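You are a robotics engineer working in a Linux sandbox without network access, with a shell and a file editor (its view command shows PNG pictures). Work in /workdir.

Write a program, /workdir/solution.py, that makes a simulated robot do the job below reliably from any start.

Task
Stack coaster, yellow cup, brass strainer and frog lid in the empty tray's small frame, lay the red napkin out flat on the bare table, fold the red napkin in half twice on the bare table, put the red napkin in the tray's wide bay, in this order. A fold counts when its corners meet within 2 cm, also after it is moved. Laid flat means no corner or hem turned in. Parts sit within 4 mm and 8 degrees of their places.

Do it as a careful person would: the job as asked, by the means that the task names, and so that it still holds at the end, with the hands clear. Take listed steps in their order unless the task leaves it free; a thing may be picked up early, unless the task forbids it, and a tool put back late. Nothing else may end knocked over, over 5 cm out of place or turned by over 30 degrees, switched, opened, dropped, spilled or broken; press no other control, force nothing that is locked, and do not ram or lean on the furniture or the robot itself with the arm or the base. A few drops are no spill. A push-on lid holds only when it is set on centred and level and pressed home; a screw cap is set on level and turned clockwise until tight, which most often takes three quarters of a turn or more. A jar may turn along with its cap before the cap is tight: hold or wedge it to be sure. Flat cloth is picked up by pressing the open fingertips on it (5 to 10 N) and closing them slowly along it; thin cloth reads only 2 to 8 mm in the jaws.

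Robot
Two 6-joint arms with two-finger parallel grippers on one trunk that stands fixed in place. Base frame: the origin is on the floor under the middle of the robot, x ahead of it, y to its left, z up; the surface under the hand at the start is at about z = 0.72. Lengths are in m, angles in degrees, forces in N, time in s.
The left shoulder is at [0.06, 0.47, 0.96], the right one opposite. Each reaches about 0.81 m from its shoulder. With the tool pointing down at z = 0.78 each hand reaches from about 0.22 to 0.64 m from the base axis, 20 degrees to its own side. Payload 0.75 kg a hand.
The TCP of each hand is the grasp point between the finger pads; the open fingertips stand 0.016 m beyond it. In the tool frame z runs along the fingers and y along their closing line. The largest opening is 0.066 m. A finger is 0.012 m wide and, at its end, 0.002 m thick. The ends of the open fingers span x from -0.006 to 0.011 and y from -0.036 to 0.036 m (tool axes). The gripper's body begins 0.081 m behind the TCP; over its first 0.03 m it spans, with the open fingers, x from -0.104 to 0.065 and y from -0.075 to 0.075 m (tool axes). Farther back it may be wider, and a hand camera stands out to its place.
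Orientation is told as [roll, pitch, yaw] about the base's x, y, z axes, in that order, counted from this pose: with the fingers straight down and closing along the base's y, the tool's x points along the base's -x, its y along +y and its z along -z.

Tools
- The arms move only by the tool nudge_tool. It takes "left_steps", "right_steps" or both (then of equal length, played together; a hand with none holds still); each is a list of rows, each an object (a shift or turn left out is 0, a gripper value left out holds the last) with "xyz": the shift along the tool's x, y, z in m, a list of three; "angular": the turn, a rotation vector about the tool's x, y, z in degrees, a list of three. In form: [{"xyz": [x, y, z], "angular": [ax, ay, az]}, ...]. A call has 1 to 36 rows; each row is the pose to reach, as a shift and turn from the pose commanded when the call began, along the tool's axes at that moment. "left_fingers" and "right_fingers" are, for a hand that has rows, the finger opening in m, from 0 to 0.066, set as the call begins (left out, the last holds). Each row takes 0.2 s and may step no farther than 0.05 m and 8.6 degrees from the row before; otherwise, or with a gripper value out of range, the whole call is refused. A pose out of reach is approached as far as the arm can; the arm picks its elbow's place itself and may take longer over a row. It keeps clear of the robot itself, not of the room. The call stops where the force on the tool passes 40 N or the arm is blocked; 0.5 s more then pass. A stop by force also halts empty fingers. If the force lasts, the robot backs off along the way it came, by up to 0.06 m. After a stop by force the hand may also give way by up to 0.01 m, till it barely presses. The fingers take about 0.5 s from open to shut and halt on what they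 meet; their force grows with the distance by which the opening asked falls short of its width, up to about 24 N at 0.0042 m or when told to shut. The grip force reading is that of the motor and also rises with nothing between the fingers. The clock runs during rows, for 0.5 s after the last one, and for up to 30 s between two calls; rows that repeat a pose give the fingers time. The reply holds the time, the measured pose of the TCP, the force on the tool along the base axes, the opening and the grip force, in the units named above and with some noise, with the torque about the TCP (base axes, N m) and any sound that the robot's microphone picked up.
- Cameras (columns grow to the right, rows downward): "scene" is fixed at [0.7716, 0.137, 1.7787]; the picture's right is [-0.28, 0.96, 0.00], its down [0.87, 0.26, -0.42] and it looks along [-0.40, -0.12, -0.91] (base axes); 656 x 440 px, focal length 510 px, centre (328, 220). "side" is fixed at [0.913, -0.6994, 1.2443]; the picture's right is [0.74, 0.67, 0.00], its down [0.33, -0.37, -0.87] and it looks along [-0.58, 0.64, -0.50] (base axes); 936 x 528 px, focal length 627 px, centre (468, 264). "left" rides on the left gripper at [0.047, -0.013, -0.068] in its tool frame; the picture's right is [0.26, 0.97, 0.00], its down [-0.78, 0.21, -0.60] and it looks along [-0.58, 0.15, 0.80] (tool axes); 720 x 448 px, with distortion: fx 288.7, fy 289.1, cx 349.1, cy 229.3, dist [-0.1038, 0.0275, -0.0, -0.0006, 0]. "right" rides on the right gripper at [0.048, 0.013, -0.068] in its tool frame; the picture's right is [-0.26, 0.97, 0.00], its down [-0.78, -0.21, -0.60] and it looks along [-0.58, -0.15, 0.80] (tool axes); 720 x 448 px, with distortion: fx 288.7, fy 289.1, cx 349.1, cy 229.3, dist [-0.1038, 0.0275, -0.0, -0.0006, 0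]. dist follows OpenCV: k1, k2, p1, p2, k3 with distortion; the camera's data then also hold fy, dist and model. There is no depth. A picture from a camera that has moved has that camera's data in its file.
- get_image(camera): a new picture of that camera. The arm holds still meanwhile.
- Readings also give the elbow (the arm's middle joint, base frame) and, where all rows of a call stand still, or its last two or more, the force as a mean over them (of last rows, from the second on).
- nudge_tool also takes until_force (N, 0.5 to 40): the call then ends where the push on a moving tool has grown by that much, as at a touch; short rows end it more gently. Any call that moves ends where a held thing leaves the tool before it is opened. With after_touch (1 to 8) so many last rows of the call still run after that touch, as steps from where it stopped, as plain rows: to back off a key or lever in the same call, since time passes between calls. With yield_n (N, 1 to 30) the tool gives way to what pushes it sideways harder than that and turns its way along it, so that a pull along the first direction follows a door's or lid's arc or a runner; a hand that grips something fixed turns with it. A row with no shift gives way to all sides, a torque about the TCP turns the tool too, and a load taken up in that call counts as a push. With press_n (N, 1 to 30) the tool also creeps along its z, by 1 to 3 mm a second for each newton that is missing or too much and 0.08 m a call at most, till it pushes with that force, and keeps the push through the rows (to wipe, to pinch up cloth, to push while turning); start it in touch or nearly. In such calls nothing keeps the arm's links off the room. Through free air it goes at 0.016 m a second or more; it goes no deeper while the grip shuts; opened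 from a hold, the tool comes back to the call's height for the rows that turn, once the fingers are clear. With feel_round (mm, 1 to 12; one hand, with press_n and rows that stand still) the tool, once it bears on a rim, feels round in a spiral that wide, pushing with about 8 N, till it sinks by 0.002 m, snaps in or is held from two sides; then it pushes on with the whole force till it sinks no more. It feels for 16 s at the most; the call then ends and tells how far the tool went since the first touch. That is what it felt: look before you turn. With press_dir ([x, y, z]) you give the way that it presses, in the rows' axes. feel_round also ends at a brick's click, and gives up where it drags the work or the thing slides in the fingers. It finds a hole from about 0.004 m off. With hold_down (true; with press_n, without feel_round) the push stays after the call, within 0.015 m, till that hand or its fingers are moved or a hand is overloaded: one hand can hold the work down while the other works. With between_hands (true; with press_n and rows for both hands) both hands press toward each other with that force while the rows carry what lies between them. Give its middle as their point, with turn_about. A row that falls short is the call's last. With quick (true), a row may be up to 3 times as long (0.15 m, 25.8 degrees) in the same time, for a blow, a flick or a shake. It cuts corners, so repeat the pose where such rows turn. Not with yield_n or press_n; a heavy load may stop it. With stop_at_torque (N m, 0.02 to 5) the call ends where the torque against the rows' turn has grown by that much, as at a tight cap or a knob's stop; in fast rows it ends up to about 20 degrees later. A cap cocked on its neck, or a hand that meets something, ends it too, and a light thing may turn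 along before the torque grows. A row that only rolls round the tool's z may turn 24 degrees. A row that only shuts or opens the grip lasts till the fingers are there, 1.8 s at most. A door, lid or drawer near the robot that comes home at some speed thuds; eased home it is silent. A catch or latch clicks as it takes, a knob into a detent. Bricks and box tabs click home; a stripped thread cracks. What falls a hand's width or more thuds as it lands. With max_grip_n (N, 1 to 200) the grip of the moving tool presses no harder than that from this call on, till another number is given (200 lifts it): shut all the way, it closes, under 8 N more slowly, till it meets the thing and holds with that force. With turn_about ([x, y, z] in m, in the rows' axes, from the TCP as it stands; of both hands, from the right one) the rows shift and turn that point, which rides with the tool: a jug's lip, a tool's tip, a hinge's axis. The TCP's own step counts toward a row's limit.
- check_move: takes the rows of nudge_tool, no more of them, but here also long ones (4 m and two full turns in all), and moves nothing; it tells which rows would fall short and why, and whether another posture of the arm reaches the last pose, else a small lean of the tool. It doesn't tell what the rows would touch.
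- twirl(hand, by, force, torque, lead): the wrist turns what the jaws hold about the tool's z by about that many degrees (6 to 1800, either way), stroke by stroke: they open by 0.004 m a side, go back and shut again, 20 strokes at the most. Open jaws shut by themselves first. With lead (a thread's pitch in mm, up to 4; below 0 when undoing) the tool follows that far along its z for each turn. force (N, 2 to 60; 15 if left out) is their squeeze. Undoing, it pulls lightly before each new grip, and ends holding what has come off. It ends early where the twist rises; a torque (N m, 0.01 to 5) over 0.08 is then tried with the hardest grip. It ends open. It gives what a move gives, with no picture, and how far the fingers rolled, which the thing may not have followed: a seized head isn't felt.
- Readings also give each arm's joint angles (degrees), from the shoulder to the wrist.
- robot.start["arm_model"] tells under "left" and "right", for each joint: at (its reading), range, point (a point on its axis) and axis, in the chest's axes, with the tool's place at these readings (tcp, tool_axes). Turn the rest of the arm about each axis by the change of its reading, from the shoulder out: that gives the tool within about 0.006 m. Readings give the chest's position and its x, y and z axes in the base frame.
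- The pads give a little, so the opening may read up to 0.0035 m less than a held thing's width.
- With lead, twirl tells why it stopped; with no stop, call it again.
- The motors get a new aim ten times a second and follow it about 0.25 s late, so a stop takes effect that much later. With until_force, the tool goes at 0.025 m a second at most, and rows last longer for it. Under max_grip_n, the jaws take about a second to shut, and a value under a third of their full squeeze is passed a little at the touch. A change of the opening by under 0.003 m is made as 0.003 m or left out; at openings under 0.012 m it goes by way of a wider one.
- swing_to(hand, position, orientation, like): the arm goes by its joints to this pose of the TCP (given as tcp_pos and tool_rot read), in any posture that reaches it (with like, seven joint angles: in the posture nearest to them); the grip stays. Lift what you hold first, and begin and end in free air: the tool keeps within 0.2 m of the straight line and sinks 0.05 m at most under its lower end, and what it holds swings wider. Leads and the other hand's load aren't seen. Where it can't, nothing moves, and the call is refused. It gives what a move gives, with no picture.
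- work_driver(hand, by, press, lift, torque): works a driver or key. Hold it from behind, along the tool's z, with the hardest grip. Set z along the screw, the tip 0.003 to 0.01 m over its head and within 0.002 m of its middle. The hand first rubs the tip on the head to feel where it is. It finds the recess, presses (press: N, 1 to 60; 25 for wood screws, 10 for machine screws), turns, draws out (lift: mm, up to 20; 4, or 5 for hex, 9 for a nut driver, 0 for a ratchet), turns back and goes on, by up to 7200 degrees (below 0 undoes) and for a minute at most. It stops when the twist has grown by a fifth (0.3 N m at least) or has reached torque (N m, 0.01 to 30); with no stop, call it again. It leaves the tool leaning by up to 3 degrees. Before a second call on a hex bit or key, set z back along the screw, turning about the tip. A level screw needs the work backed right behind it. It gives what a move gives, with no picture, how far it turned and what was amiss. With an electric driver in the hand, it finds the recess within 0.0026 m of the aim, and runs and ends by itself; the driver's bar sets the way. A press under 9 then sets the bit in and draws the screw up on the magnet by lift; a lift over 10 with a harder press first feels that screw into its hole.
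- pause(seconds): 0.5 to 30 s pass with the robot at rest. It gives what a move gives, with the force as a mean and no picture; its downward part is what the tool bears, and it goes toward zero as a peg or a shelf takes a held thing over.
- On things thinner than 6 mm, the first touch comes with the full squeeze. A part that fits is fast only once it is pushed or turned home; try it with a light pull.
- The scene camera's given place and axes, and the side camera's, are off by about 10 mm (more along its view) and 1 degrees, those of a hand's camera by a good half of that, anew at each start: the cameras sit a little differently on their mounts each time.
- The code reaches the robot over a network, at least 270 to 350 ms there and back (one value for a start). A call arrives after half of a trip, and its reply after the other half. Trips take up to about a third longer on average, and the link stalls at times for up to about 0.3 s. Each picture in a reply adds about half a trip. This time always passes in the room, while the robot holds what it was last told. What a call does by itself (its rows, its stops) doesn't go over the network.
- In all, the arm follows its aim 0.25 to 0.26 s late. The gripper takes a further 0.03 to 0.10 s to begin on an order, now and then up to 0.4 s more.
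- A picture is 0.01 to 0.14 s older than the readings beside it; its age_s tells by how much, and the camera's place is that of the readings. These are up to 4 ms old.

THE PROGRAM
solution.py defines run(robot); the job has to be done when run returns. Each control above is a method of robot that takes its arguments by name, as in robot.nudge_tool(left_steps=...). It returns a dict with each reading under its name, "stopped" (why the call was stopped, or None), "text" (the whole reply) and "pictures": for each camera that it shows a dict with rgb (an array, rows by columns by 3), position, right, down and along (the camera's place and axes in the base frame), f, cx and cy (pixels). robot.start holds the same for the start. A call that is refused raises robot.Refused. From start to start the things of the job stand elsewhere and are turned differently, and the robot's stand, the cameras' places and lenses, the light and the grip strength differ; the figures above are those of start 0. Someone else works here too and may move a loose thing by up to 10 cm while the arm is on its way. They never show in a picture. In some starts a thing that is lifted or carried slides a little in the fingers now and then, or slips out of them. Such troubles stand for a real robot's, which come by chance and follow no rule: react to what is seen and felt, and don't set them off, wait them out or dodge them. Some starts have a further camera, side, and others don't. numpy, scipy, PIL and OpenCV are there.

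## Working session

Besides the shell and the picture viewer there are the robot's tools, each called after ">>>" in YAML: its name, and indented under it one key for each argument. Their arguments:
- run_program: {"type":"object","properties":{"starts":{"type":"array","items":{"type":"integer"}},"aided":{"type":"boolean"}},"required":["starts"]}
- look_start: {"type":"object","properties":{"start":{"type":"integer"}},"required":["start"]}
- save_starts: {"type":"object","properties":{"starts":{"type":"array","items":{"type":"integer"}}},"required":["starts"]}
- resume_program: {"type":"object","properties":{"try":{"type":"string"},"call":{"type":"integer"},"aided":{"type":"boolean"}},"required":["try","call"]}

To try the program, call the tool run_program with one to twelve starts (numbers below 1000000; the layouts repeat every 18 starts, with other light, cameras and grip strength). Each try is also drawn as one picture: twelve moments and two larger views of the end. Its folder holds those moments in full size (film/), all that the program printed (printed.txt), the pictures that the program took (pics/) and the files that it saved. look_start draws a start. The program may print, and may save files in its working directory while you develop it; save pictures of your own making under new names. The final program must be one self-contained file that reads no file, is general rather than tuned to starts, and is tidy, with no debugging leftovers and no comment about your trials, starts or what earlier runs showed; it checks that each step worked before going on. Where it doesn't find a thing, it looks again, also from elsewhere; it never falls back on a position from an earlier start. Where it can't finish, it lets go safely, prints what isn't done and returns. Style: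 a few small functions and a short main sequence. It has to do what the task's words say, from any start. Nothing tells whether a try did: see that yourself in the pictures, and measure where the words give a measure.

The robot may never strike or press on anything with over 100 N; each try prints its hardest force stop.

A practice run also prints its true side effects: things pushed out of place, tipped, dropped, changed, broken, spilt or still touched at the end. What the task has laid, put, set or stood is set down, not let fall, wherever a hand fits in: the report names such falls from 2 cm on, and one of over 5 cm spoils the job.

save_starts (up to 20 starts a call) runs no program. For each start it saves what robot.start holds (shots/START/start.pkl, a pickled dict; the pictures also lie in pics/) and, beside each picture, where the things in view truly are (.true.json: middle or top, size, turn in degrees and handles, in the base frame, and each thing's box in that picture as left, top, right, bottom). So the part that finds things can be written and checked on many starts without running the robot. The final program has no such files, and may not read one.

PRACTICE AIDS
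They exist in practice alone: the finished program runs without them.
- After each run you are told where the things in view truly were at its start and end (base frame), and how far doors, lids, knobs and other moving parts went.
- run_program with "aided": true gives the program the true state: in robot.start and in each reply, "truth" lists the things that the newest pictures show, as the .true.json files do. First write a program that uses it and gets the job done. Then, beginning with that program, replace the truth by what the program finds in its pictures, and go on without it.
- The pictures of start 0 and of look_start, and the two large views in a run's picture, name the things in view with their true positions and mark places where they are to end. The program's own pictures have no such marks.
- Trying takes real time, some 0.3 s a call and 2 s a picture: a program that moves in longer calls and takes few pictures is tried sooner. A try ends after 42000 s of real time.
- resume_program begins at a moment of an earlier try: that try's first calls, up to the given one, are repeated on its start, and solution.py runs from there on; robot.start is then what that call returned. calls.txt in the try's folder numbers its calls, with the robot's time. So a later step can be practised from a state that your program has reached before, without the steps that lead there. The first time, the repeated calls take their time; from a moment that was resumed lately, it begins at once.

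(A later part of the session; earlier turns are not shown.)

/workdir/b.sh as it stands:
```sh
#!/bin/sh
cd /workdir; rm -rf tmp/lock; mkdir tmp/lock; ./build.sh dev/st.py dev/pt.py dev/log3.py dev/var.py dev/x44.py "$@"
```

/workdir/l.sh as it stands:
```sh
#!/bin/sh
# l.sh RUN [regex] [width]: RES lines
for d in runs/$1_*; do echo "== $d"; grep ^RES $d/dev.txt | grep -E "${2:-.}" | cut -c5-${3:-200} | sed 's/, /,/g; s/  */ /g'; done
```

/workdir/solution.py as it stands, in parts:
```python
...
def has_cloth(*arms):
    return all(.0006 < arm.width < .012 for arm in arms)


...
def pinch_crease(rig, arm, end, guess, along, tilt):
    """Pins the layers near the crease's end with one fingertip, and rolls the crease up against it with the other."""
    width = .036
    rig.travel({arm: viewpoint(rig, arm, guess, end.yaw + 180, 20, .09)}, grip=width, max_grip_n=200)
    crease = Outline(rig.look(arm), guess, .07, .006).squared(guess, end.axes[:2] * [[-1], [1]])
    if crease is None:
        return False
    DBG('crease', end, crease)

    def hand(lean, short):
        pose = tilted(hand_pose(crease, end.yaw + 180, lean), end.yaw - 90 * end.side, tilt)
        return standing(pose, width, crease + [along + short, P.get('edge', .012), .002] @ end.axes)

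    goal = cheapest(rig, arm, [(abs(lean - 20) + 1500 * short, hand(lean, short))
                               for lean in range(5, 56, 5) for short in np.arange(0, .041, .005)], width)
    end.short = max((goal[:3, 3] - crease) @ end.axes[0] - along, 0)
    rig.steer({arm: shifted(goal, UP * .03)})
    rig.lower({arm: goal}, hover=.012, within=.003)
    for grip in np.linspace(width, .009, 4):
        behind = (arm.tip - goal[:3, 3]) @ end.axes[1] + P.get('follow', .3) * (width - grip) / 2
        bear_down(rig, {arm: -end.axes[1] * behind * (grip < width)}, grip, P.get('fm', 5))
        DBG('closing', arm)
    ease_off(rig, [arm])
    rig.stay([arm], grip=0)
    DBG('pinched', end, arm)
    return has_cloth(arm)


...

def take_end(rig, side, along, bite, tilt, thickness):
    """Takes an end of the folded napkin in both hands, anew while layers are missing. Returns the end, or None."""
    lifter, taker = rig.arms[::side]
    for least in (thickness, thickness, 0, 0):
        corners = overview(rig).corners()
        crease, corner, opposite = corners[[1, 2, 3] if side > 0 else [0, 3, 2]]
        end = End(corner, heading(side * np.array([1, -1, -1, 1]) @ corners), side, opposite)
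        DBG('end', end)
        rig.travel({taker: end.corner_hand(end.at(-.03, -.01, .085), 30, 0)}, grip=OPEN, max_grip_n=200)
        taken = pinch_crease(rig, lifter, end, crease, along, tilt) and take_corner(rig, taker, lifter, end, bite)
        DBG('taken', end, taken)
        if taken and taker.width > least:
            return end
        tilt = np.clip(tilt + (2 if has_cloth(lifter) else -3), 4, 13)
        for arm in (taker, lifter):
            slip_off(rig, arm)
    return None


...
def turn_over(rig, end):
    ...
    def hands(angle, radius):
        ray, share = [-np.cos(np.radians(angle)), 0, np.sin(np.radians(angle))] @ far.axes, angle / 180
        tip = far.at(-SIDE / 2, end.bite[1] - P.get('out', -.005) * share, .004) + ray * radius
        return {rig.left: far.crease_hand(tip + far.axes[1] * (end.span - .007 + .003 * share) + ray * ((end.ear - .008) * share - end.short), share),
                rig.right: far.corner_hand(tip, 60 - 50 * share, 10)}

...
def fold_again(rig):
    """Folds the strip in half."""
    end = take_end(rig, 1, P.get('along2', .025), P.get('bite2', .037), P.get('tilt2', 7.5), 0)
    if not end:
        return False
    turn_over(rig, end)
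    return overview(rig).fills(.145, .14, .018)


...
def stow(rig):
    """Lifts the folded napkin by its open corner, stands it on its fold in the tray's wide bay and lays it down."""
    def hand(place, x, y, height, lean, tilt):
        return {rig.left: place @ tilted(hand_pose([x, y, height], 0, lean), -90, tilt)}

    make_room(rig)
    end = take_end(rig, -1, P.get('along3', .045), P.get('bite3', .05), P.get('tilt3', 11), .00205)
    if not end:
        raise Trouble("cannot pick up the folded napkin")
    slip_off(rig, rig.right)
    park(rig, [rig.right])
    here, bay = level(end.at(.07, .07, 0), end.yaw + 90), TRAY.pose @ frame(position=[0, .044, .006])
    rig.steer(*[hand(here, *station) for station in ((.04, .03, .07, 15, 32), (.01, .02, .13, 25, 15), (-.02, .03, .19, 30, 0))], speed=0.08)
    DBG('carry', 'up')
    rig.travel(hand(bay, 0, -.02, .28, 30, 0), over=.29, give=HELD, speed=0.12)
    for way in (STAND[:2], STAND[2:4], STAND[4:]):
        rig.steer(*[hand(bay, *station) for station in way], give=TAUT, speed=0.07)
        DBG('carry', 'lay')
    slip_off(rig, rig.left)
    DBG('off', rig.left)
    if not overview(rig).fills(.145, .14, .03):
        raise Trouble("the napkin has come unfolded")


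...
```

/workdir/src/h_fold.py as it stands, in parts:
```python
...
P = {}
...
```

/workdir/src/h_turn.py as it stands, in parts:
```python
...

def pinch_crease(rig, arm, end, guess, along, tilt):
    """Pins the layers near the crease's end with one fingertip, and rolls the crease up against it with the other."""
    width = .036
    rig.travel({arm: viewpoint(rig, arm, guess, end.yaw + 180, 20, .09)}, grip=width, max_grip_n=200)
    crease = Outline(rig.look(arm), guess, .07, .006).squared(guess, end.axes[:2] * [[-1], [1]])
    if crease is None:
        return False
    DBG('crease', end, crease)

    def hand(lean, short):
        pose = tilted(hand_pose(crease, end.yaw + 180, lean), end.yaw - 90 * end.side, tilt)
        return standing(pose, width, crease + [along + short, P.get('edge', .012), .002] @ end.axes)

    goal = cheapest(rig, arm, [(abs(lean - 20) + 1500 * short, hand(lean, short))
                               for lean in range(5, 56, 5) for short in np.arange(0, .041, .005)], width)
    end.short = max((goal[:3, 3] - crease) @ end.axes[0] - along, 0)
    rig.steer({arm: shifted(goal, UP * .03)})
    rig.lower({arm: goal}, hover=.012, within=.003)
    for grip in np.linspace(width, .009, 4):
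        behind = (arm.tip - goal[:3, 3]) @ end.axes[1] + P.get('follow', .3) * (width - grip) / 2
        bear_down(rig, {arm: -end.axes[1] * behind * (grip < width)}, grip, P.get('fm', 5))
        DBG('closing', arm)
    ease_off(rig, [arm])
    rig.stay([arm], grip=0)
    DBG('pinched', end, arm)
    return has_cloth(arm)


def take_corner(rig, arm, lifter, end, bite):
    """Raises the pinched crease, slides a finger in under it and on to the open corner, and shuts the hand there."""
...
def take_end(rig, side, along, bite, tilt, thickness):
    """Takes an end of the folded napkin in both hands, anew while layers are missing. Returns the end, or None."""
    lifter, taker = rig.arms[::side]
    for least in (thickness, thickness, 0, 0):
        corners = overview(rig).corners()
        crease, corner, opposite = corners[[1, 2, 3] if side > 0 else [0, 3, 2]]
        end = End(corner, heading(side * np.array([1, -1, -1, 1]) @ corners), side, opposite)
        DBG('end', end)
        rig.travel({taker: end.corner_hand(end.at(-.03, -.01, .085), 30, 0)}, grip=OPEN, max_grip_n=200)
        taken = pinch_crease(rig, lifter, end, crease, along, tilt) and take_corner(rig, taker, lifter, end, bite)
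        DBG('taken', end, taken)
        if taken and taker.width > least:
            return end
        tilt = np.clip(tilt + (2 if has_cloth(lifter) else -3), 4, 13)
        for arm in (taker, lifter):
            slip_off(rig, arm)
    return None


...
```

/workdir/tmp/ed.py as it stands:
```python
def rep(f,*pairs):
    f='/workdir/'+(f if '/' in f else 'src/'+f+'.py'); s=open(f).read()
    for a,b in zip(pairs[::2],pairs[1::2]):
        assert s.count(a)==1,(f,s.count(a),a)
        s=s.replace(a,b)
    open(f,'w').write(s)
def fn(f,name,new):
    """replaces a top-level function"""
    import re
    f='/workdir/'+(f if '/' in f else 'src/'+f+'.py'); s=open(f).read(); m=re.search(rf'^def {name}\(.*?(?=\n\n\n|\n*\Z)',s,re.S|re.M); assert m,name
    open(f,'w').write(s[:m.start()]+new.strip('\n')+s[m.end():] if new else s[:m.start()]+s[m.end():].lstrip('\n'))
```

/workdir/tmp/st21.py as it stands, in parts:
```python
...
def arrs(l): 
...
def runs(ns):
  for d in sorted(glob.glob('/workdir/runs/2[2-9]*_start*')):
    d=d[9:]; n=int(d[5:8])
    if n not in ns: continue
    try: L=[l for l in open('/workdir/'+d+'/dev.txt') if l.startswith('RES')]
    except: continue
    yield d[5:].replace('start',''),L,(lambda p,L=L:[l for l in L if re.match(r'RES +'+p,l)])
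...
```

```bash
cd /workdir; cat tmp/crop.py | head -30; python3 tmp/crop.py '235_353 230_334 230_326 227_318 235_360 235_350 235_351 230_335 227_320 227_323 226_289 235_352' 'crease:0:left:0' 3 '(130,40,590,340)'
```

```text
import sys,re,glob
from PIL import Image,ImageDraw
import numpy as np
# crop.py 'RUN_START ...' 'event:occ:cam:off ...' cols x0,y0,x1,y1
cols=int(sys.argv[3]); box=eval(sys.argv[4]); w=1500//cols; h=w*(box[3]-box[1])//(box[2]-box[0]); I=[]
for r in sys.argv[1].split():
    d='runs/'+r.replace('_','_start'); L=open(d+'/dev.txt').read().split('\n')
    A=[l.split()[0][1:] for l in L if re.match(r'#\d+ pic',l)]; F=sorted([f for f in glob.glob(d+'/pics/*.png') if '/000_' not in f],key=lambda f:int(f.split('/')[-1].split('_')[0]))[-len(A):]
    for spec in sys.argv[2].split():
        ev,occ,cam,off=spec.split(':'); E=[i for i,l in enumerate(L) if re.match('RES +'+ev+r'\b',l)]; C=[(i,l.split()[0][1:]) for i,l in enumerate(L) if re.match(r'#\d+ pic.*'+cam,l)]
        try: k=sum(i<E[int(occ)] for i,_ in C)-1+int(off); m=Image.open(F[A.index(C[k][1])]).convert('RGB').crop(box).resize((w,h),Image.LANCZOS)
        except IndexError: m=Image.new('RGB',(w,h))
        m=Image.fromarray(((np.asarray(m)/255.)**.75*255).astype('uint8')); ImageDraw.Draw(m).text((3,3),r+' '+spec,fill=(0,255,0)); I.append(m)
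W=Image.new('RGB',(w*cols,h*-(-len(I)//cols)))
for i,m in enumerate(I): W.paste(m,(i%cols*w,i//cols*h))
W.save('tmp/v.png')
```

View /workdir/tmp/v.png

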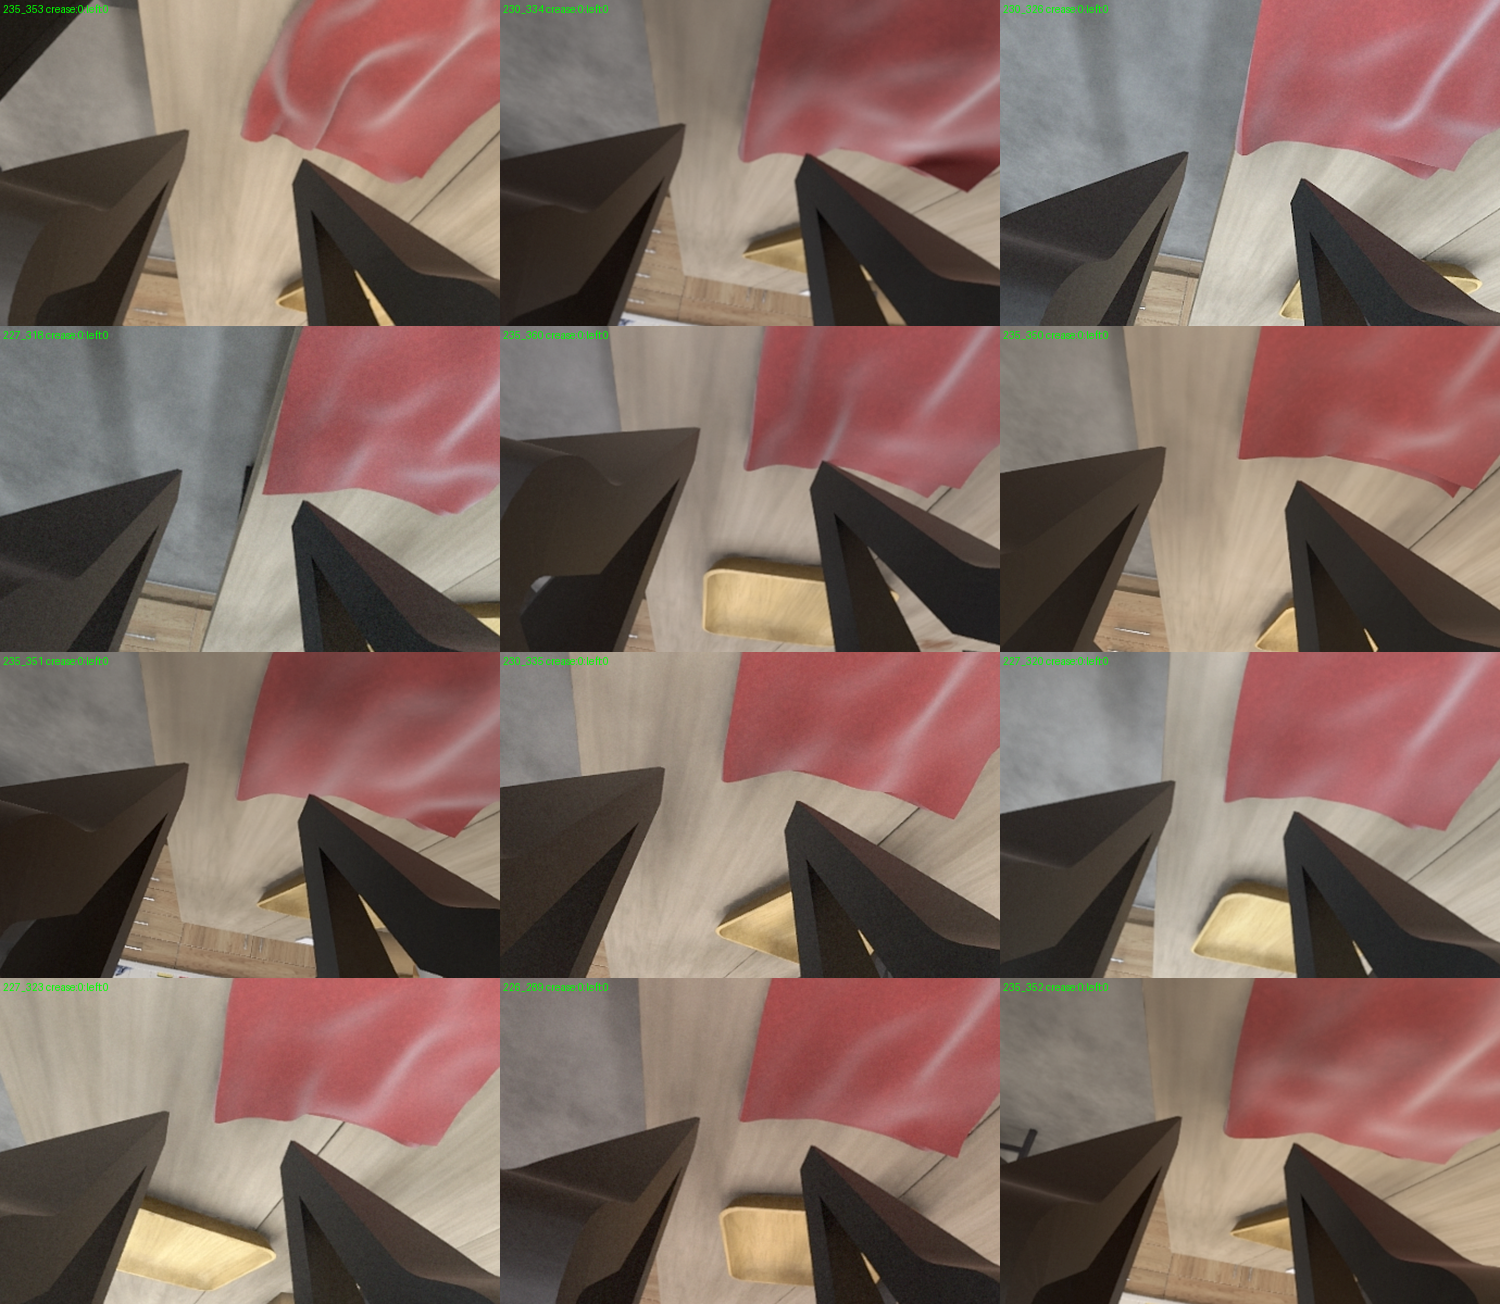

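```bash
cd /workdir/tmp; cat > e.py <<'EOF'
from ed import *
rep('h_turn',"def pinch_crease(rig, arm, end, guess, along, tilt):","def pinch_crease(rig, arm, end, guess, along, deep, tilt):",
"P.get('edge', .012)","deep",
"""    for least in (thickness, thickness, 0, 0):
""","""    for least, farther, deep in zip((thickness, thickness, thickness, 0, 0), P.get('far', (0, .015, .015, 0, 0)), P.get('edge', (.012, .014, .016, .012, .012))):
""",
"taken = pinch_crease(rig, lifter, end, crease, along, tilt) and take_corner(rig, taker, lifter, end, bite)",
"taken = (pinch_crease(rig, lifter, end, crease, along + farther * (side < 0), deep, tilt) and lifter.width > least\n                 and take_corner(rig, taker, lifter, end, bite))")
EOF
python3 e.py; cd ..; ./b.sh; ./l.sh 235 'state t2' 100 | grep -A1 '360\|351\|357'; echo "dict(pics=1)" > dev/q.txt; ./l.sh 235 'end|crease|pinched|taken|F2|room|STOW' 200 | awk '/start360/{p=1} /start372/{p=0} p'
```

```text
2298 solution.py
== runs/235_start351
state t2 457
--
== runs/235_start357
state t2 314
--
== runs/235_start360
state t2 368
== runs/235_start360
end 1 [431,-118] 86 [[281,-8,3],[289,-12,9],[16,-18,5],[1,-8,3]]
 crease [-18,114]
 pinched 0.002 hd-95 t23>-72 [-2,101,10] moved [[-3,2,1],[1,-2,0]] [(106,7.8),(106,8.0),(105,8.4),(102,9.3)]
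 taken True [0.002,0.0019] [[-24,8,-33],[-28,2,-40]] [42,24,95,43]
F2 True 3D 11 xy 11 [[1,-5,1],[5,4,4],[-6,2,3],[-1,-1,5]]
room 3D 11 xy 11 [[1,-3,1],[5,6,4],[-6,0,3],[1,-2,4]] [106,-296,3]
end -1 [492,23] -85 [[3,-1,1],[-6,-6,4],[-1,4,3],[2,-1,4]]
 crease [-13,137]
 pinched 0.0019 hd-265 t24>66 [25,122,10] moved [[0,-1,0],[0,-1,0],[0,-1,0],[0,1,1]] [(129,-11.0),(130,-11.0),(126,-11.6),(125,-11.7)]
 taken True [0.0019,0.0019] [[-24,48,-26],[-26,50,-37],[-29,6,-33],[-24,2,-36]] [60,29,97,56]
end -1 [492,23] -87 [[3,-2,1],[-5,-7,3],[2,-4,3],[3,0,5]]
 crease [-4,137]
 pinched 0.0017 hd-267 t21>52 [36,127,4] moved [[1,0,0],[-1,1,0],[-2,5,0],[-3,8,0]] [(128,-13.2),(128,-13.1),(127,-13.8),(127,-13.8)]
 taken True [0.0019,0.0017] [[-26,49,-26],[-29,52,-37],[-25,4,-37],[-20,0,-37]] [60,31,100,56]
end -1 [490,23] -88 [[4,-3,1],[-5,-7,4],[-1,0,4],[-1,6,5]]
 crease [-7,138]
 pinched 0.0019 hd-268 t20>50 [35,129,6] moved [[1,-1,1],[0,0,0],[0,0,0],[-1,3,0]] [(129,-13.1),(131,-12.9),(129,-13.3),(129,-13.9)]
 taken True [0.0019,0.0019] [[-29,44,-29],[-31,46,-40],[-26,3,-42],[-22,0,-42]] [59,34,101,56]
STOW 3D 98 xy 98 [[35,-57,7],[-53,-12,7],[11,34,7],[6,34,8]] box [-51,-76] [82,72] (0.24,0.774)
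```

>>> resume_program:
  try: "235_start360"
  call: 368
  aided: true

```text
start 360: the program ran to its end; ended at 921 s after 160 calls; force stops 0; side effects: none; picture: runs/236_start360/film.png
truly, at the start (base frame, m): wooden coaster middle [0.597, 0.286, 0.728], turned 164.0 degrees; yellow guest cup middle [0.587, 0.156, 0.745], turned 103.0 degrees; brass strainer middle [0.428, 0.124, 0.736], turned 94.0 degrees; frog lid middle [0.366, 0.035, 0.737], turned -45.0 degrees; red napkin middle [0.399, -0.296, 0.738], its own corners [[0.318, -0.228, 0.749], [0.323, -0.365, 0.748], [0.481, -0.365, 0.725], [0.466, -0.215, 0.73]], 31% lying open; bare table top [0.493, 0.04, 0.72], turned -90.0 degrees; tray's wide bay top [0.385, 0.364, 0.726], turned -90.0 degrees; guest tray middle [0.385, 0.32, 0.728], turned -90.0 degrees; bamboo dish middle [0.401, -0.297, 0.731], turned -86.0 degrees
truly, at the end (base frame, m): wooden coaster middle [0.387, 0.225, 0.734], turned -90.0 degrees; yellow guest cup middle [0.387, 0.224, 0.765], turned 151.0 degrees; brass strainer middle [0.387, 0.225, 0.784], turned 97.0 degrees; frog lid middle [0.387, 0.224, 0.811], turned 4.0 degrees; red napkin middle [0.408, 0.345, 0.737], its own corners [[0.456, 0.374, 0.73], [0.428, 0.333, 0.727], [0.462, 0.437, 0.728], [0.465, 0.44, 0.727]], 32% lying open; bare table top [0.493, 0.04, 0.72], turned -90.0 degrees; tray's wide bay top [0.385, 0.364, 0.726], turned -90.0 degrees; guest tray middle [0.385, 0.32, 0.728], turned -90.0 degrees; bamboo dish middle [0.402, -0.297, 0.731], turned -86.0 degrees
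truly, parts that move: tea scale tare button slides from 0 (shut) to 2 (open) mm: -0 at the start, -0 to -0 on the way, -0 at the end
```

```bash
cd /workdir; ./l.sh 236 'end|crease|pinched|taken|F2|room|STOW|Troub|Err' 200; python3 tmp/crop.py '236_360' 'crease:0:right:0 crease:0:right:1 crease:0:right:2 crease:0:right:3 crease:0:right:4 crease:1:right:0 crease:1:right:1 crease:1:right:2 crease:1:right:3 crease:1:right:4 crease:2:right:0 crease:2:right:1 crease:2:right:2 crease:2:right:3 crease:2:right:4' 5 '(220,80,500,330)'
```

```text
== runs/236_start360
room 3D 11 xy 11 [[1,-4,1],[5,5,4],[-5,0,3],[-1,-3,5]] [107,-298,3]
end -1 [492,21] -84 [[3,-2,1],[-6,-7,4],[-2,3,3],[2,0,5]]
 crease [-16,136]
 pinched 0.002 hd-264 t24>66 [20,123,9] moved [[0,-1,0],[-1,-1,0],[0,-3,0],[-1,0,0]] [(129,-11.0),(128,-11.3),(127,-11.7),(125,-12.2)]
 taken False [0.066,0.002] [[1,5,80],[-4,11,72],[4,7,76],[3,5,75]] False
end -1 [493,21] -87 [[3,-3,1],[-6,-7,4],[-1,2,3],[2,0,5]]
 crease [-7,136]
 pinched 0.0019 hd-267 t21>50 [52,123,8] moved [[0,-2,0],[0,-2,0],[0,-2,0],[-3,5,0]] [(131,-13.2),(133,-13.1),(131,-13.5),(125,-14.5)]
 taken False [0.066,0.0019] [[0,7,81],[-4,13,74],[5,10,78],[10,10,76]] False
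end -1 [495,23] -87 [[5,-3,1],[-4,-7,4],[0,2,3],[0,7,5]]
 crease [-5,139]
 pinched 0.0017 hd-267 t21>52 [48,126,8] moved [[0,1,1],[0,2,1],[0,2,0],[-1,3,0]] [(133,-13.0),(133,-13.3),(133,-13.2),(128,-14.0)]
 taken False [0.066,0.0017] [[2,4,80],[-2,10,73],[8,7,77],[13,7,75]] False
end -1 [493,21] -87 [[3,-4,2],[-6,-7,5],[-1,2,3],[-3,7,5]]
 crease [-7,138]
 pinched 0.0017 hd-268 t21>52 [31,124,6] moved [[2,-3,0],[1,-3,0],[1,-2,0],[1,-2,0]] [(129,-13.1),(130,-13.0),(128,-13.4),(125,-13.9)]
 taken True [0.002,0.0017] [[-24,51,-26],[-26,54,-36],[-22,5,-39],[-14,1,-41]] [61,29,103,56]
STOW 3D 113 xy 113 [[-25,-63,7],[3,-22,10],[12,44,7],[9,41,8]] box [-55,-111] [88,94] (0.32,0.762)
Trouble the napkin has come unfolded
```

View /workdir/tmp/v.png

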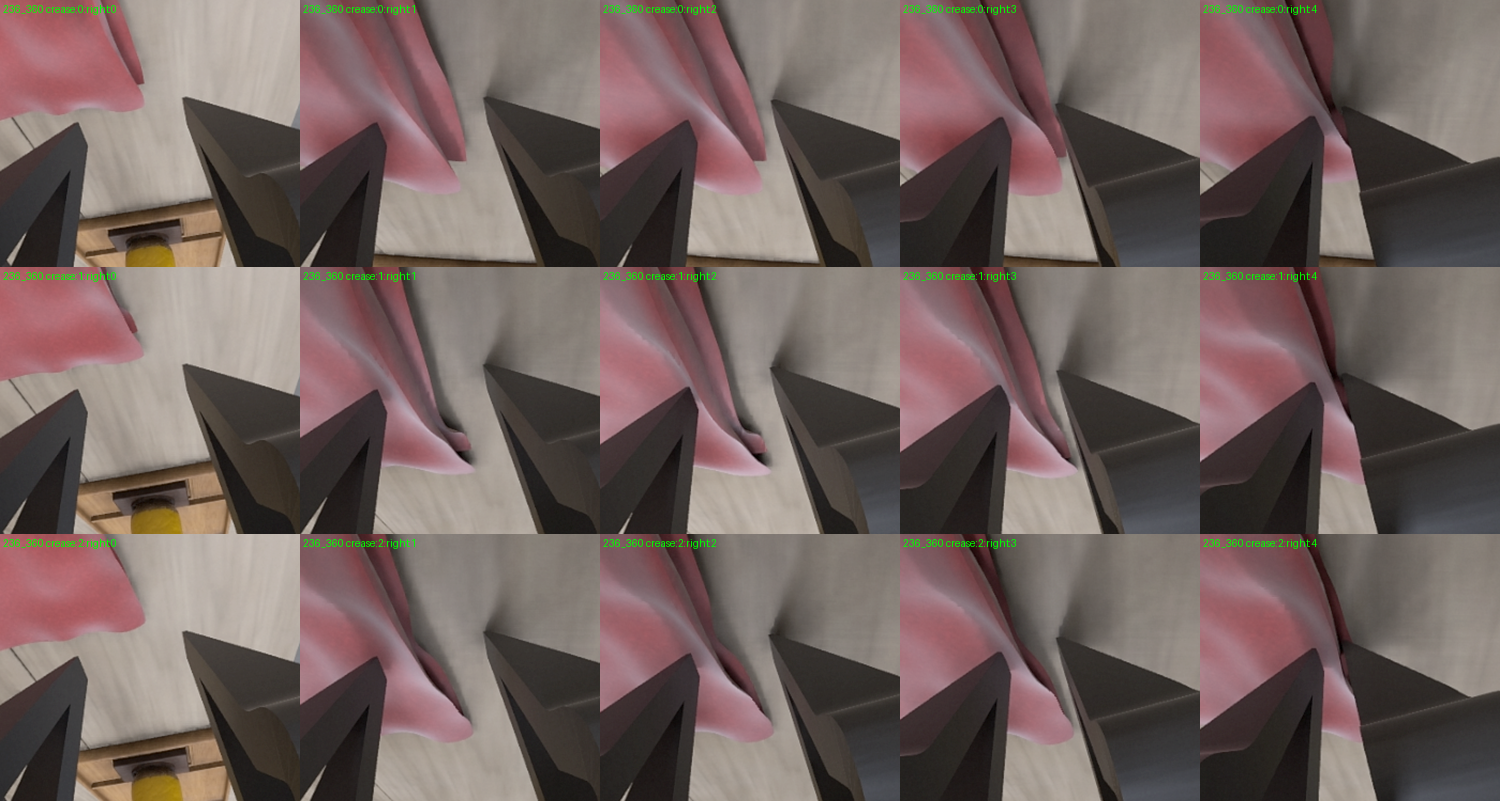

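```bash
cd /workdir; grep -n "stop" dev/*.py | grep -v "^dev/x[0-3]\|^dev/x4[0-3]" | cut -c1-200 | head; cat > dev/q.txt <<'EOF'
dict(pics=0,edge=(.007,.005),x='take_end(rig,-1,.045,.05,11,.00205)')
dict(pics=0,edge=(.012,.006),far=(0,0),x='take_end(rig,-1,.045,.05,8,.00205)')
EOF
```

```text
dev/hooks.py:15:        log(f"#{s.n} t={r['t']} rt={time.time()-T0:.0f}",len(k[hs[0]+'_steps']),{a:b for a,b in k.items() if 'steps' not in a},*[f"{h[0]}:{r[h+'_tcp_pos']}{r[h+'_tool_rot']} F{r[h+'_fo
dev/log2.py:29:    if P.get('stop')==t: raise Trouble('stop')
dev/log3.py:22:    if P.get('stop')==t: raise Trouble('stop')
dev/x46.py:24:    if P.get('stop')=='c1': raise Trouble('stop')
dev/x6.py:107:def k2b(R,rig,psi=51,enter=.07,ins=.022,stop=.018,wD=.034,hd=-45,tiltD=45,**k):
dev/x6.py:112:    rig.move({L:P(ins,stop+.015)},{L:P(ins-.008,stop)},speed=.04); c2=nap(R,'left'); log('RES slid',loc(c2[2]-D,psi),loc(c2[3]-D,psi))
dev/x7.py:30:def k2b(R,rig,enter=.07,ins=.02,stop=.018,wD=.034,hd=-50,tiltD=42,**k):
dev/x7.py:35:    rig.steer({L:P(ins,stop+.015)},{L:P(ins-.006,stop)},speed=.04,give=FIX); c2=nap(R,'left'); log('RES slid',loc(c2[2]-D,psi),loc(c2[3]-D,psi))
```

>>> resume_program:
  try: "235_start360"
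  call: 368
  aided: true

```text
start 360: the program ran to its end; ended at 710 s after 28 calls; force stops 0; side effects: guest napkin is still touched; picture: runs/237_start360/film.png
truly, at the start (base frame, m): wooden coaster middle [0.597, 0.286, 0.728], turned 164.0 degrees; yellow guest cup middle [0.587, 0.156, 0.745], turned 103.0 degrees; brass strainer middle [0.428, 0.124, 0.736], turned 94.0 degrees; frog lid middle [0.366, 0.035, 0.737], turned -45.0 degrees; red napkin middle [0.399, -0.296, 0.738], its own corners [[0.318, -0.228, 0.749], [0.323, -0.365, 0.748], [0.481, -0.365, 0.725], [0.466, -0.215, 0.73]], 31% lying open; bare table top [0.493, 0.04, 0.72], turned -90.0 degrees; tray's wide bay top [0.385, 0.364, 0.726], turned -90.0 degrees; guest tray middle [0.385, 0.32, 0.728], turned -90.0 degrees; bamboo dish middle [0.401, -0.297, 0.731], turned -86.0 degrees
truly, at the end (base frame, m): wooden coaster middle [0.387, 0.225, 0.734], turned -90.0 degrees; yellow guest cup middle [0.387, 0.224, 0.765], turned 151.0 degrees; brass strainer middle [0.387, 0.225, 0.784], turned 97.0 degrees; frog lid middle [0.387, 0.224, 0.811], turned 4.0 degrees; red napkin middle [0.425, -0.018, 0.739], its own corners [[0.505, 0.017, 0.769], [0.505, 0.016, 0.761], [0.49, 0.019, 0.775], [0.493, 0.02, 0.773]], 23% lying open; bare table top [0.493, 0.04, 0.72], turned -90.0 degrees; tray's wide bay top [0.385, 0.364, 0.726], turned -90.0 degrees; guest tray middle [0.385, 0.32, 0.728], turned -90.0 degrees; bamboo dish middle [0.402, -0.297, 0.731], turned -86.0 degrees; moss-glazed tasting cup middle [0.799, -0.031, 0.754], turned 150.0 degrees; wooden tea tray middle [0.815, 0.015, 0.73], turned -91.0 degrees; white-rimmed tasting cup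 middle [0.795, 0.153, 0.754], turned -160.0 degrees; pitted tasting cup middle [0.827, 0.057, 0.756], turned 175.0 degrees; black tasting cup middle [0.824, -0.13, 0.756], turned 125.0 degrees; tea serving jug middle [0.813, -0.269, 0.764], turned -130.0 degrees; tea scale tare button middle [0.924, -0.005, 0.739], slid to -0.0 (shut 0.0, open 0.002)
truly, parts that move: tea scale tare button slides from 0 (shut) to 2 (open) mm: -0 at the start, -0 to -0 on the way, -0 at the end
```

>>> resume_program:
  try: "235_start360"
  call: 368
  aided: true

```text
start 360: the program ran to its end; ended at 750 s after 53 calls; force stops 0; side effects: guest napkin is still touched; picture: runs/238_start360/film.png
truly, at the start (base frame, m): wooden coaster middle [0.597, 0.286, 0.728], turned 164.0 degrees; yellow guest cup middle [0.587, 0.156, 0.745], turned 103.0 degrees; brass strainer middle [0.428, 0.124, 0.736], turned 94.0 degrees; frog lid middle [0.366, 0.035, 0.737], turned -45.0 degrees; red napkin middle [0.399, -0.296, 0.738], its own corners [[0.318, -0.228, 0.749], [0.323, -0.365, 0.748], [0.481, -0.365, 0.725], [0.466, -0.215, 0.73]], 31% lying open; bare table top [0.493, 0.04, 0.72], turned -90.0 degrees; tray's wide bay top [0.385, 0.364, 0.726], turned -90.0 degrees; guest tray middle [0.385, 0.32, 0.728], turned -90.0 degrees; bamboo dish middle [0.401, -0.297, 0.731], turned -86.0 degrees
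truly, at the end (base frame, m): wooden coaster middle [0.387, 0.225, 0.734], turned -90.0 degrees; yellow guest cup middle [0.387, 0.224, 0.765], turned 151.0 degrees; brass strainer middle [0.387, 0.225, 0.784], turned 97.0 degrees; frog lid middle [0.387, 0.224, 0.811], turned 4.0 degrees; red napkin middle [0.43, -0.018, 0.733], its own corners [[0.516, 0.025, 0.755], [0.512, 0.025, 0.736], [0.49, 0.029, 0.763], [0.498, 0.028, 0.756]], 24% lying open; bare table top [0.493, 0.04, 0.72], turned -90.0 degrees; tray's wide bay top [0.385, 0.364, 0.726], turned -90.0 degrees; guest tray middle [0.385, 0.32, 0.728], turned -90.0 degrees; bamboo dish middle [0.402, -0.297, 0.731], turned -86.0 degrees; moss-glazed tasting cup middle [0.799, -0.031, 0.754], turned 150.0 degrees; wooden tea tray middle [0.815, 0.015, 0.73], turned -91.0 degrees; white-rimmed tasting cup middle [0.795, 0.153, 0.754], turned -160.0 degrees; pitted tasting cup middle [0.827, 0.057, 0.756], turned 175.0 degrees; black tasting cup middle [0.824, -0.13, 0.756], turned 125.0 degrees; tea serving jug middle [0.813, -0.269, 0.764], turned -130.0 degrees; tea scale tare button middle [0.924, -0.005, 0.739], slid to -0.0 (shut 0.0, open 0.002)
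truly, parts that move: tea scale tare button slides from 0 (shut) to 2 (open) mm: -0 at the start, -0 to -0 on the way, -0 at the end
```

```bash
cd /workdir; for r in 237 238; do ./l.sh $r 'end|crease|pinched|taken|F2|room|STOW|Troub|Err' 200; done
```

```text
== runs/237_start360
Q dict(pics=0,edge=(.007,.005),x='take_end(rig,-1,.045,.05,11,.00205)')
P {'pics': 0,'edge': (0.007,0.005),'x': 'take_end(rig,-1,.045,.05,11,.00205)'}
end -1 [495,51] -86 [[3,-2,1],[-5,-6,4],[-4,5,3],[-1,0,5]]
 crease [-15,136]
 pinched 0.0024 hd-266 t24>65 [23,120,11] moved [[0,-3,1],[0,-2,2],[-3,2,-2],[-7,11,0]] [(123,-11.1),(122,-11.4),(122,-11.3),(121,-12.2)]
 taken True [0.0029,0.0024] [[-30,5,-25],[-29,0,-31],[-17,0,-36],[-14,-2,-36]] [63,29,96,56]
== runs/238_start360
Q dict(pics=0,edge=(.012,.006),far=(0,0),x='take_end(rig,-1,.045,.05,8,.00205)')
P {'pics': 0,'edge': (0.012,0.006),'far': (0,0),'x': 'take_end(rig,-1,.045,.05,8,.00205)'}
end -1 [495,51] -86 [[3,-2,1],[-5,-6,4],[-4,5,3],[-1,0,5]]
 crease [-15,136]
 pinched 0.0017 hd-266 t22>72 [23,126,7] moved [[0,-1,1],[0,-1,0],[0,-2,0],[-6,8,0]] [(127,-8.1),(127,-8.4),(126,-8.3),(126,-8.8)]
 taken False [0.066,0.0017] [[0,6,79],[-4,13,73],[6,13,75],[11,14,72]] False
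end -1 [499,48] -88 [[0,1,2],[-9,-4,4],[-8,6,3],[-10,11,5]]
 crease [-8,142]
 pinched 0.0029 hd-269 t24>65 [29,123,9] moved [[1,-2,0],[1,-2,1],[-1,0,-1],[-3,1,0]] [(128,-10.2),(127,-10.5),(127,-10.5),(126,-11.2)]
 taken True [0.0026,0.002] [[-41,12,-23],[-43,-1,-37],[-25,2,-37],[-16,-3,-43]] [58,33,95,56]
```

```bash
cd /workdir; cat > dev/q.txt <<'EOF'
dict(pics=0,follow=.9,edge=(.014,),x='take_end(rig,-1,.045,.05,11,.00205)')
dict(pics=0,follow=.9,edge=(.008,),x='take_end(rig,-1,.045,.05,11,.00205)')
EOF
```

```text
(no output)
```

>>> resume_program:
  try: "235_start360"
  call: 368
  aided: true

```text
start 360: the program ran to its end; ended at 717 s after 31 calls; force stops 0; side effects: guest napkin is still touched; picture: runs/239_start360/film.png
truly, at the start (base frame, m): wooden coaster middle [0.597, 0.286, 0.728], turned 164.0 degrees; yellow guest cup middle [0.587, 0.156, 0.745], turned 103.0 degrees; brass strainer middle [0.428, 0.124, 0.736], turned 94.0 degrees; frog lid middle [0.366, 0.035, 0.737], turned -45.0 degrees; red napkin middle [0.399, -0.296, 0.738], its own corners [[0.318, -0.228, 0.749], [0.323, -0.365, 0.748], [0.481, -0.365, 0.725], [0.466, -0.215, 0.73]], 31% lying open; bare table top [0.493, 0.04, 0.72], turned -90.0 degrees; tray's wide bay top [0.385, 0.364, 0.726], turned -90.0 degrees; guest tray middle [0.385, 0.32, 0.728], turned -90.0 degrees; bamboo dish middle [0.401, -0.297, 0.731], turned -86.0 degrees
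truly, at the end (base frame, m): wooden coaster middle [0.387, 0.225, 0.734], turned -90.0 degrees; yellow guest cup middle [0.387, 0.224, 0.765], turned 151.0 degrees; brass strainer middle [0.387, 0.225, 0.784], turned 97.0 degrees; frog lid middle [0.387, 0.224, 0.811], turned 4.0 degrees; red napkin middle [0.433, -0.016, 0.739], its own corners [[0.518, 0.017, 0.765], [0.515, 0.01, 0.753], [0.505, 0.016, 0.771], [0.505, 0.017, 0.769]], 22% lying open; bare table top [0.493, 0.04, 0.72], turned -90.0 degrees; tray's wide bay top [0.385, 0.364, 0.726], turned -90.0 degrees; guest tray middle [0.385, 0.32, 0.728], turned -90.0 degrees; bamboo dish middle [0.402, -0.297, 0.731], turned -86.0 degrees; moss-glazed tasting cup middle [0.799, -0.031, 0.754], turned 150.0 degrees; wooden tea tray middle [0.815, 0.015, 0.73], turned -91.0 degrees; white-rimmed tasting cup middle [0.795, 0.153, 0.754], turned -160.0 degrees; pitted tasting cup middle [0.827, 0.057, 0.756], turned 175.0 degrees; black tasting cup middle [0.824, -0.13, 0.756], turned 125.0 degrees; tea serving jug middle [0.813, -0.269, 0.764], turned -130.0 degrees; tea scale tare button middle [0.924, -0.005, 0.739], slid to -0.0 (shut 0.0, open 0.002)
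truly, parts that move: tea scale tare button slides from 0 (shut) to 2 (open) mm: -0 at the start, -0 to -0 on the way, -0 at the end
```

>>> resume_program:
  try: "235_start360"
  call: 368
  aided: true

```text
start 360: the program ran to its end; ended at 712 s after 30 calls; force stops 0; side effects: guest napkin is still touched; picture: runs/240_start360/film.png
truly, at the start (base frame, m): wooden coaster middle [0.597, 0.286, 0.728], turned 164.0 degrees; yellow guest cup middle [0.587, 0.156, 0.745], turned 103.0 degrees; brass strainer middle [0.428, 0.124, 0.736], turned 94.0 degrees; frog lid middle [0.366, 0.035, 0.737], turned -45.0 degrees; red napkin middle [0.399, -0.296, 0.738], its own corners [[0.318, -0.228, 0.749], [0.323, -0.365, 0.748], [0.481, -0.365, 0.725], [0.466, -0.215, 0.73]], 31% lying open; bare table top [0.493, 0.04, 0.72], turned -90.0 degrees; tray's wide bay top [0.385, 0.364, 0.726], turned -90.0 degrees; guest tray middle [0.385, 0.32, 0.728], turned -90.0 degrees; bamboo dish middle [0.401, -0.297, 0.731], turned -86.0 degrees
truly, at the end (base frame, m): wooden coaster middle [0.387, 0.225, 0.734], turned -90.0 degrees; yellow guest cup middle [0.387, 0.224, 0.765], turned 151.0 degrees; brass strainer middle [0.387, 0.225, 0.784], turned 97.0 degrees; frog lid middle [0.387, 0.224, 0.811], turned 4.0 degrees; red napkin middle [0.426, -0.019, 0.738], its own corners [[0.512, 0.012, 0.77], [0.512, 0.005, 0.758], [0.482, -0.031, 0.736], [0.498, 0.012, 0.77]], 21% lying open; bare table top [0.493, 0.04, 0.72], turned -90.0 degrees; tray's wide bay top [0.385, 0.364, 0.726], turned -90.0 degrees; guest tray middle [0.385, 0.32, 0.728], turned -90.0 degrees; bamboo dish middle [0.402, -0.297, 0.731], turned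 -86.0 degrees; moss-glazed tasting cup middle [0.799, -0.031, 0.754], turned 150.0 degrees; wooden tea tray middle [0.815, 0.015, 0.73], turned -91.0 degrees; white-rimmed tasting cup middle [0.795, 0.153, 0.754], turned -160.0 degrees; pitted tasting cup middle [0.827, 0.057, 0.756], turned 175.0 degrees; black tasting cup middle [0.824, -0.13, 0.756], turned 125.0 degrees; tea serving jug middle [0.813, -0.269, 0.764], turned -130.0 degrees; tea scale tare button middle [0.924, -0.005, 0.739], slid to -0.0 (shut 0.0, open 0.002)
truly, parts that move: tea scale tare button slides from 0 (shut) to 2 (open) mm: -0 at the start, -0 to -0 on the way, -0 at the end
```

```bash
cd /workdir; for r in 239 240; do ./l.sh $r 'end |crease|pinched|taken|F2|room|STOW|Troub|Err' 200; done
```

```text
== runs/239_start360
end -1 [495,51] -86 [[3,-2,1],[-5,-6,4],[-4,5,3],[-1,0,5]]
 crease [-15,136]
 pinched 0.0022 hd-267 t25>61 [20,117,12] moved [[3,-8,0],[3,-9,0],[3,-10,0],[2,-7,0]] [(129,-11.4),(128,-11.6),(124,-12.3),(120,-13.3)]
 taken True [0.0029,0.002] [[-32,6,-18],[-35,3,-31],[-21,0,-33],[-21,-2,-34]] [62,28,101,56]
== runs/240_start360
end -1 [495,51] -86 [[3,-2,1],[-5,-6,4],[-4,5,3],[-1,0,5]]
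 crease [-15,136]
 pinched 0.0044 hd-267 t25>63 [22,113,9] moved [[3,-6,1],[3,-6,1],[1,-3,-1],[-1,3,0]] [(122,-11.5),(121,-11.7),(116,-12.8),(114,-13.2)]
 taken True [0.0031,0.0024] [[-33,2,-18],[-33,-1,-32],[-19,-1,-31],[-5,-6,24]] [62,29,95,56]
```

```bash
cd /workdir/tmp; cat > e.py <<'EOF'
from ed import *
rep('h_turn',"""    for least, farther, deep in zip((thickness, thickness, thickness, 0, 0), P.get('far', (0, .015, .015, 0, 0)), P.get('edge', (.012, .014, .016, .012, .012))):
""","""    for least in (thickness, thickness, 0, 0):
""",
"along + farther * (side < 0), deep, tilt","along, outside, tilt",
"guess, along, deep, tilt","guess, along, outside, tilt","[along + short, deep, .002]","[along + short, outside, .002]",
"P.get('follow', .3)","P.get('follow', .5)",
"def take_end(rig, side, along, bite, tilt, thickness):","def take_end(rig, side, along, outside, bite, tilt, thickness):",
"        tilt = np.clip(tilt + (2 if has_cloth(lifter) else -3), 4, 13)\n","        outside, tilt = max(outside - .003, .005), tilt if has_cloth(lifter) else max(tilt - 3, 4)\n",
"P.get('along2', .025), ","P.get('along2', .025), .014, ","P.get('along3', .045), ","P.get('along3', .045), .009, ",
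"P.get('out', -.005)","P.get('out', -.001)")
EOF
python3 e.py
cat > st23.py <<'EOF'
from st21 import *
rows=[];N=[]
for name,L,g in runs((225,226,227,230,235)):
    e1,far,off=g('end 1'),g('far'),g('off')
    if not(e1 and len(far)==4 and len(off)>=2): continue
    B=L[:L.index(far[0])]
    tk=arrs([l for l in B if ' taken' in l][-1]); ih=np.array(tk[1])
    c=np.array(arrs(e1[-1])[1]); Ln=c[:2,0].mean()-c[2:,0].mean()
    f=[arrs(l) for l in far]; o=np.array(arrs(off[1])[1]); tb=o[2:,:2].mean(0)
    if abs(tb[1])>25 or abs(tb[0])>20 or abs(ih[0,2]-ih[1,2])>20 or o[2:,2].max()>9 or abs(o[2,1]-o[3,1])>15: continue
    tip=np.array(f[1][2][1]); low=np.array(f[1][1])[:2].mean(0); Lt=np.array(f[1][2][0])
    def ab(k): return f[k][0][1]+np.array(f[k][1])[:2,0].mean()
    src=open(f"/workdir/runs/{name.replace('_','_start')}/solution.py").read()
    lift=float(re.search(r"P.get\('lift', ([-.\d]+)\)",src).group(1))*1000
    r=np.hypot(tip[0]-low[0]+134,tip[2]-4); rl=np.hypot(Lt[0]-low[0]+134,Lt[2]-4)
    N.append(name); rows.append((tb[1],-ih[:,2].mean(),tk[2][3],lift,Ln,r,rl,ab(1)-ab(0),ab(3)-ab(1),o[1,1]-o[0,1],c[2,0]-c[3,0]))
A=np.array(rows); np.set_printoptions(precision=2,suppress=True,linewidth=200)
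print('TBy ear earm lift L r rl drag01 drag13 F1l F1r')
for i in np.argsort(A[:,0]): print(N[i],A[i].round())
print(np.corrcoef(A.T)[0],A.std(0))
for cols in ([1,5],[1,5,4],[1,5,4,7],[2,5,6,7],[1,2,3,4,7]):
    X=np.c_[A[:,cols],np.ones(len(A))]; b=np.linalg.lstsq(X,A[:,0],rcond=None)[0]; print(cols,b,(A[:,0]-X@b).std())
EOF
python3 st23.py
```

```text
TBy ear earm lift L r rl drag01 drag13 F1l F1r
235_354 [-13.  20.  43.   8. 268.  77.  98.   0.   0.  -7. -18.]
225_279 [-11.  28.  43.  10. 277.  83.  86.   0.  10.   8.  11.]
230_335 [-10.  30.  43.  10. 272.  76. 100.   4.   4.  10.  11.]
225_289 [-10.  26.  43.  10. 276.  72.  97.   6.   1.  13.  19.]
225_248 [ -8.  30.  43.  10. 272.  74.  97.  10.   1.   7.  14.]
230_334 [ -6.  43.  43.  10. 262.  69.  65.   6.   6.   2.  35.]
235_359 [ -6.  28.  43.   8. 276.  76.  98.   2.   4.  10.  13.]
230_328 [ -2.  38.  43.  10. 277.  74.  98.   9.   1.  16.  16.]
225_287 [ -2.  37.  43.  10. 274.  66.  90.  10.   3.  11.   7.]
230_326 [ -0.  29.  43.  10. 270.  77.  98.   4.   4.  13.  14.]
235_360 [  0.  36.  43.   8. 276.  74.  98.  15.   0.   9.  15.]
227_312 [  1.  36.  43.  10. 276.  69.  92.  14.   4.   4.   1.]
227_307 [  2.  32.  43.  10. 275.  78. 102.   2.   1.  10.  16.]
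226_292 [  4.  32.  43.  10. 274.  73.  97.  10.  -2.   5.  16.]
230_349 [  4.  44.  43.  10. 272.  66.  91.  17.   0.  11.  11.]
226_289 [  5.  42.  43.  10. 274.  70.  96.  11.   2.   6.  11.]
225_292 [  6.  15.  43.  10. 248.  93. 116.  -0.   1.  53.  26.]
230_332 [  6.  30.  43.  10. 276.  76. 102.  10.   0.   7.  14.]
227_320 [  6.  35.  43.  10. 272.  70.  94.  19.  -4.   9.  10.]
227_323 [  6.  32.  43.  10. 272.  67.  93.  16.   2.  12.  10.]
230_324 [  8.  30.  43.  10. 276.  70.  94.  19.  -3.   8.   7.]
225_296 [  9.  32.  43.  10. 272.  74.  97.  11.   8.   7.  11.]
227_319 [ 10.  44.  43.  10. 270.  71.  95.  17.   2.   8.  12.]
235_357 [ 11.  38.  43.   8. 276.  72.  98.  12.   2.   8.   9.]
235_350 [ 12.  41.  43.   8. 276.  74.  99.  15.   2.  10.  12.]
226_302 [ 12.  44.  43.  10. 272.  68.  95.  30.   0.  10.  10.]
227_321 [ 12.  38.  43.  10. 274.  74.  99.   4.   2.  10.  11.]
227_311 [ 14.  44.  43.  10. 272.  68.  91.  18.  -1.   8.  10.]
226_306 [ 17.  44.  43.  10. 276.  70.  93.  17.   0.  10.   9.]
[ 1.    0.54   nan  0.1   0.05 -0.28  0.15  0.65 -0.32  0.16  0.03] [8.07 7.27 0.   0.94 5.67 5.39 7.71 7.02 2.8  9.07 8.21]
[1, 5] [  0.79   0.36 -50.95] 6.688549895373876
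[1, 5, 4] [ 0.79  0.27 -0.19  6.97] 6.6256877577413045
[1, 5, 4, 7] [  0.53   0.8   -0.11   0.83 -53.99] 5.292337413410289
[2, 5, 6, 7] [-1.01  0.22  0.22  0.9  -0.02] 5.715416952689921
[1, 2, 3, 4, 7] [ 0.29  1.65 -0.24 -0.3   0.62  0.04] 5.8435804027000575
numpy/lib/_function_base_impl.py:3065: RuntimeWarning: invalid value encountered in divide
  c /= stddev[:, None]
numpy/lib/_function_base_impl.py:3066: RuntimeWarning: invalid value encountered in divide
  c /= stddev[None, :]
```

```bash
cd /workdir; python3 tmp/crop.py '230_335 225_289 235_359 227_321 227_311 226_306' 'taken:0:left:0 far:0:right:0 far:1:right:0' 3 '(0,60,720,420)'; for r in 230_335 225_289 235_359 227_321 227_311 226_306; do grep -m1 "RES  taken" runs/${r/_/_start}/dev.txt; done
```

```text
RES  taken True [0.002, 0.002] [[-26, 4, -28], [-25, -8, -33]] [45, 25, 98, 43]
RES  taken True [0.0018, 0.0018] [[-31, 4, -22], [-34, -13, -31]] [45, 25, 98, 43]
RES  taken True [0.0022, 0.0017] [[-20, 6, -27], [-22, -1, -30]] [41, 22, 104, 43]
RES  taken True [0.0019, 0.0019] [[-22, 6, -36], [-24, 1, -41]] [42, 24, 102, 43]
RES  taken True [0.0017, 0.0017] [[-23, 7, -40], [-24, 1, -47]] [42, 25, 101, 43]
RES  taken True [0.0018, 0.0018] [[-31, -1, -41], [-34, -2, -46]] [42, 24, 98, 43]
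```

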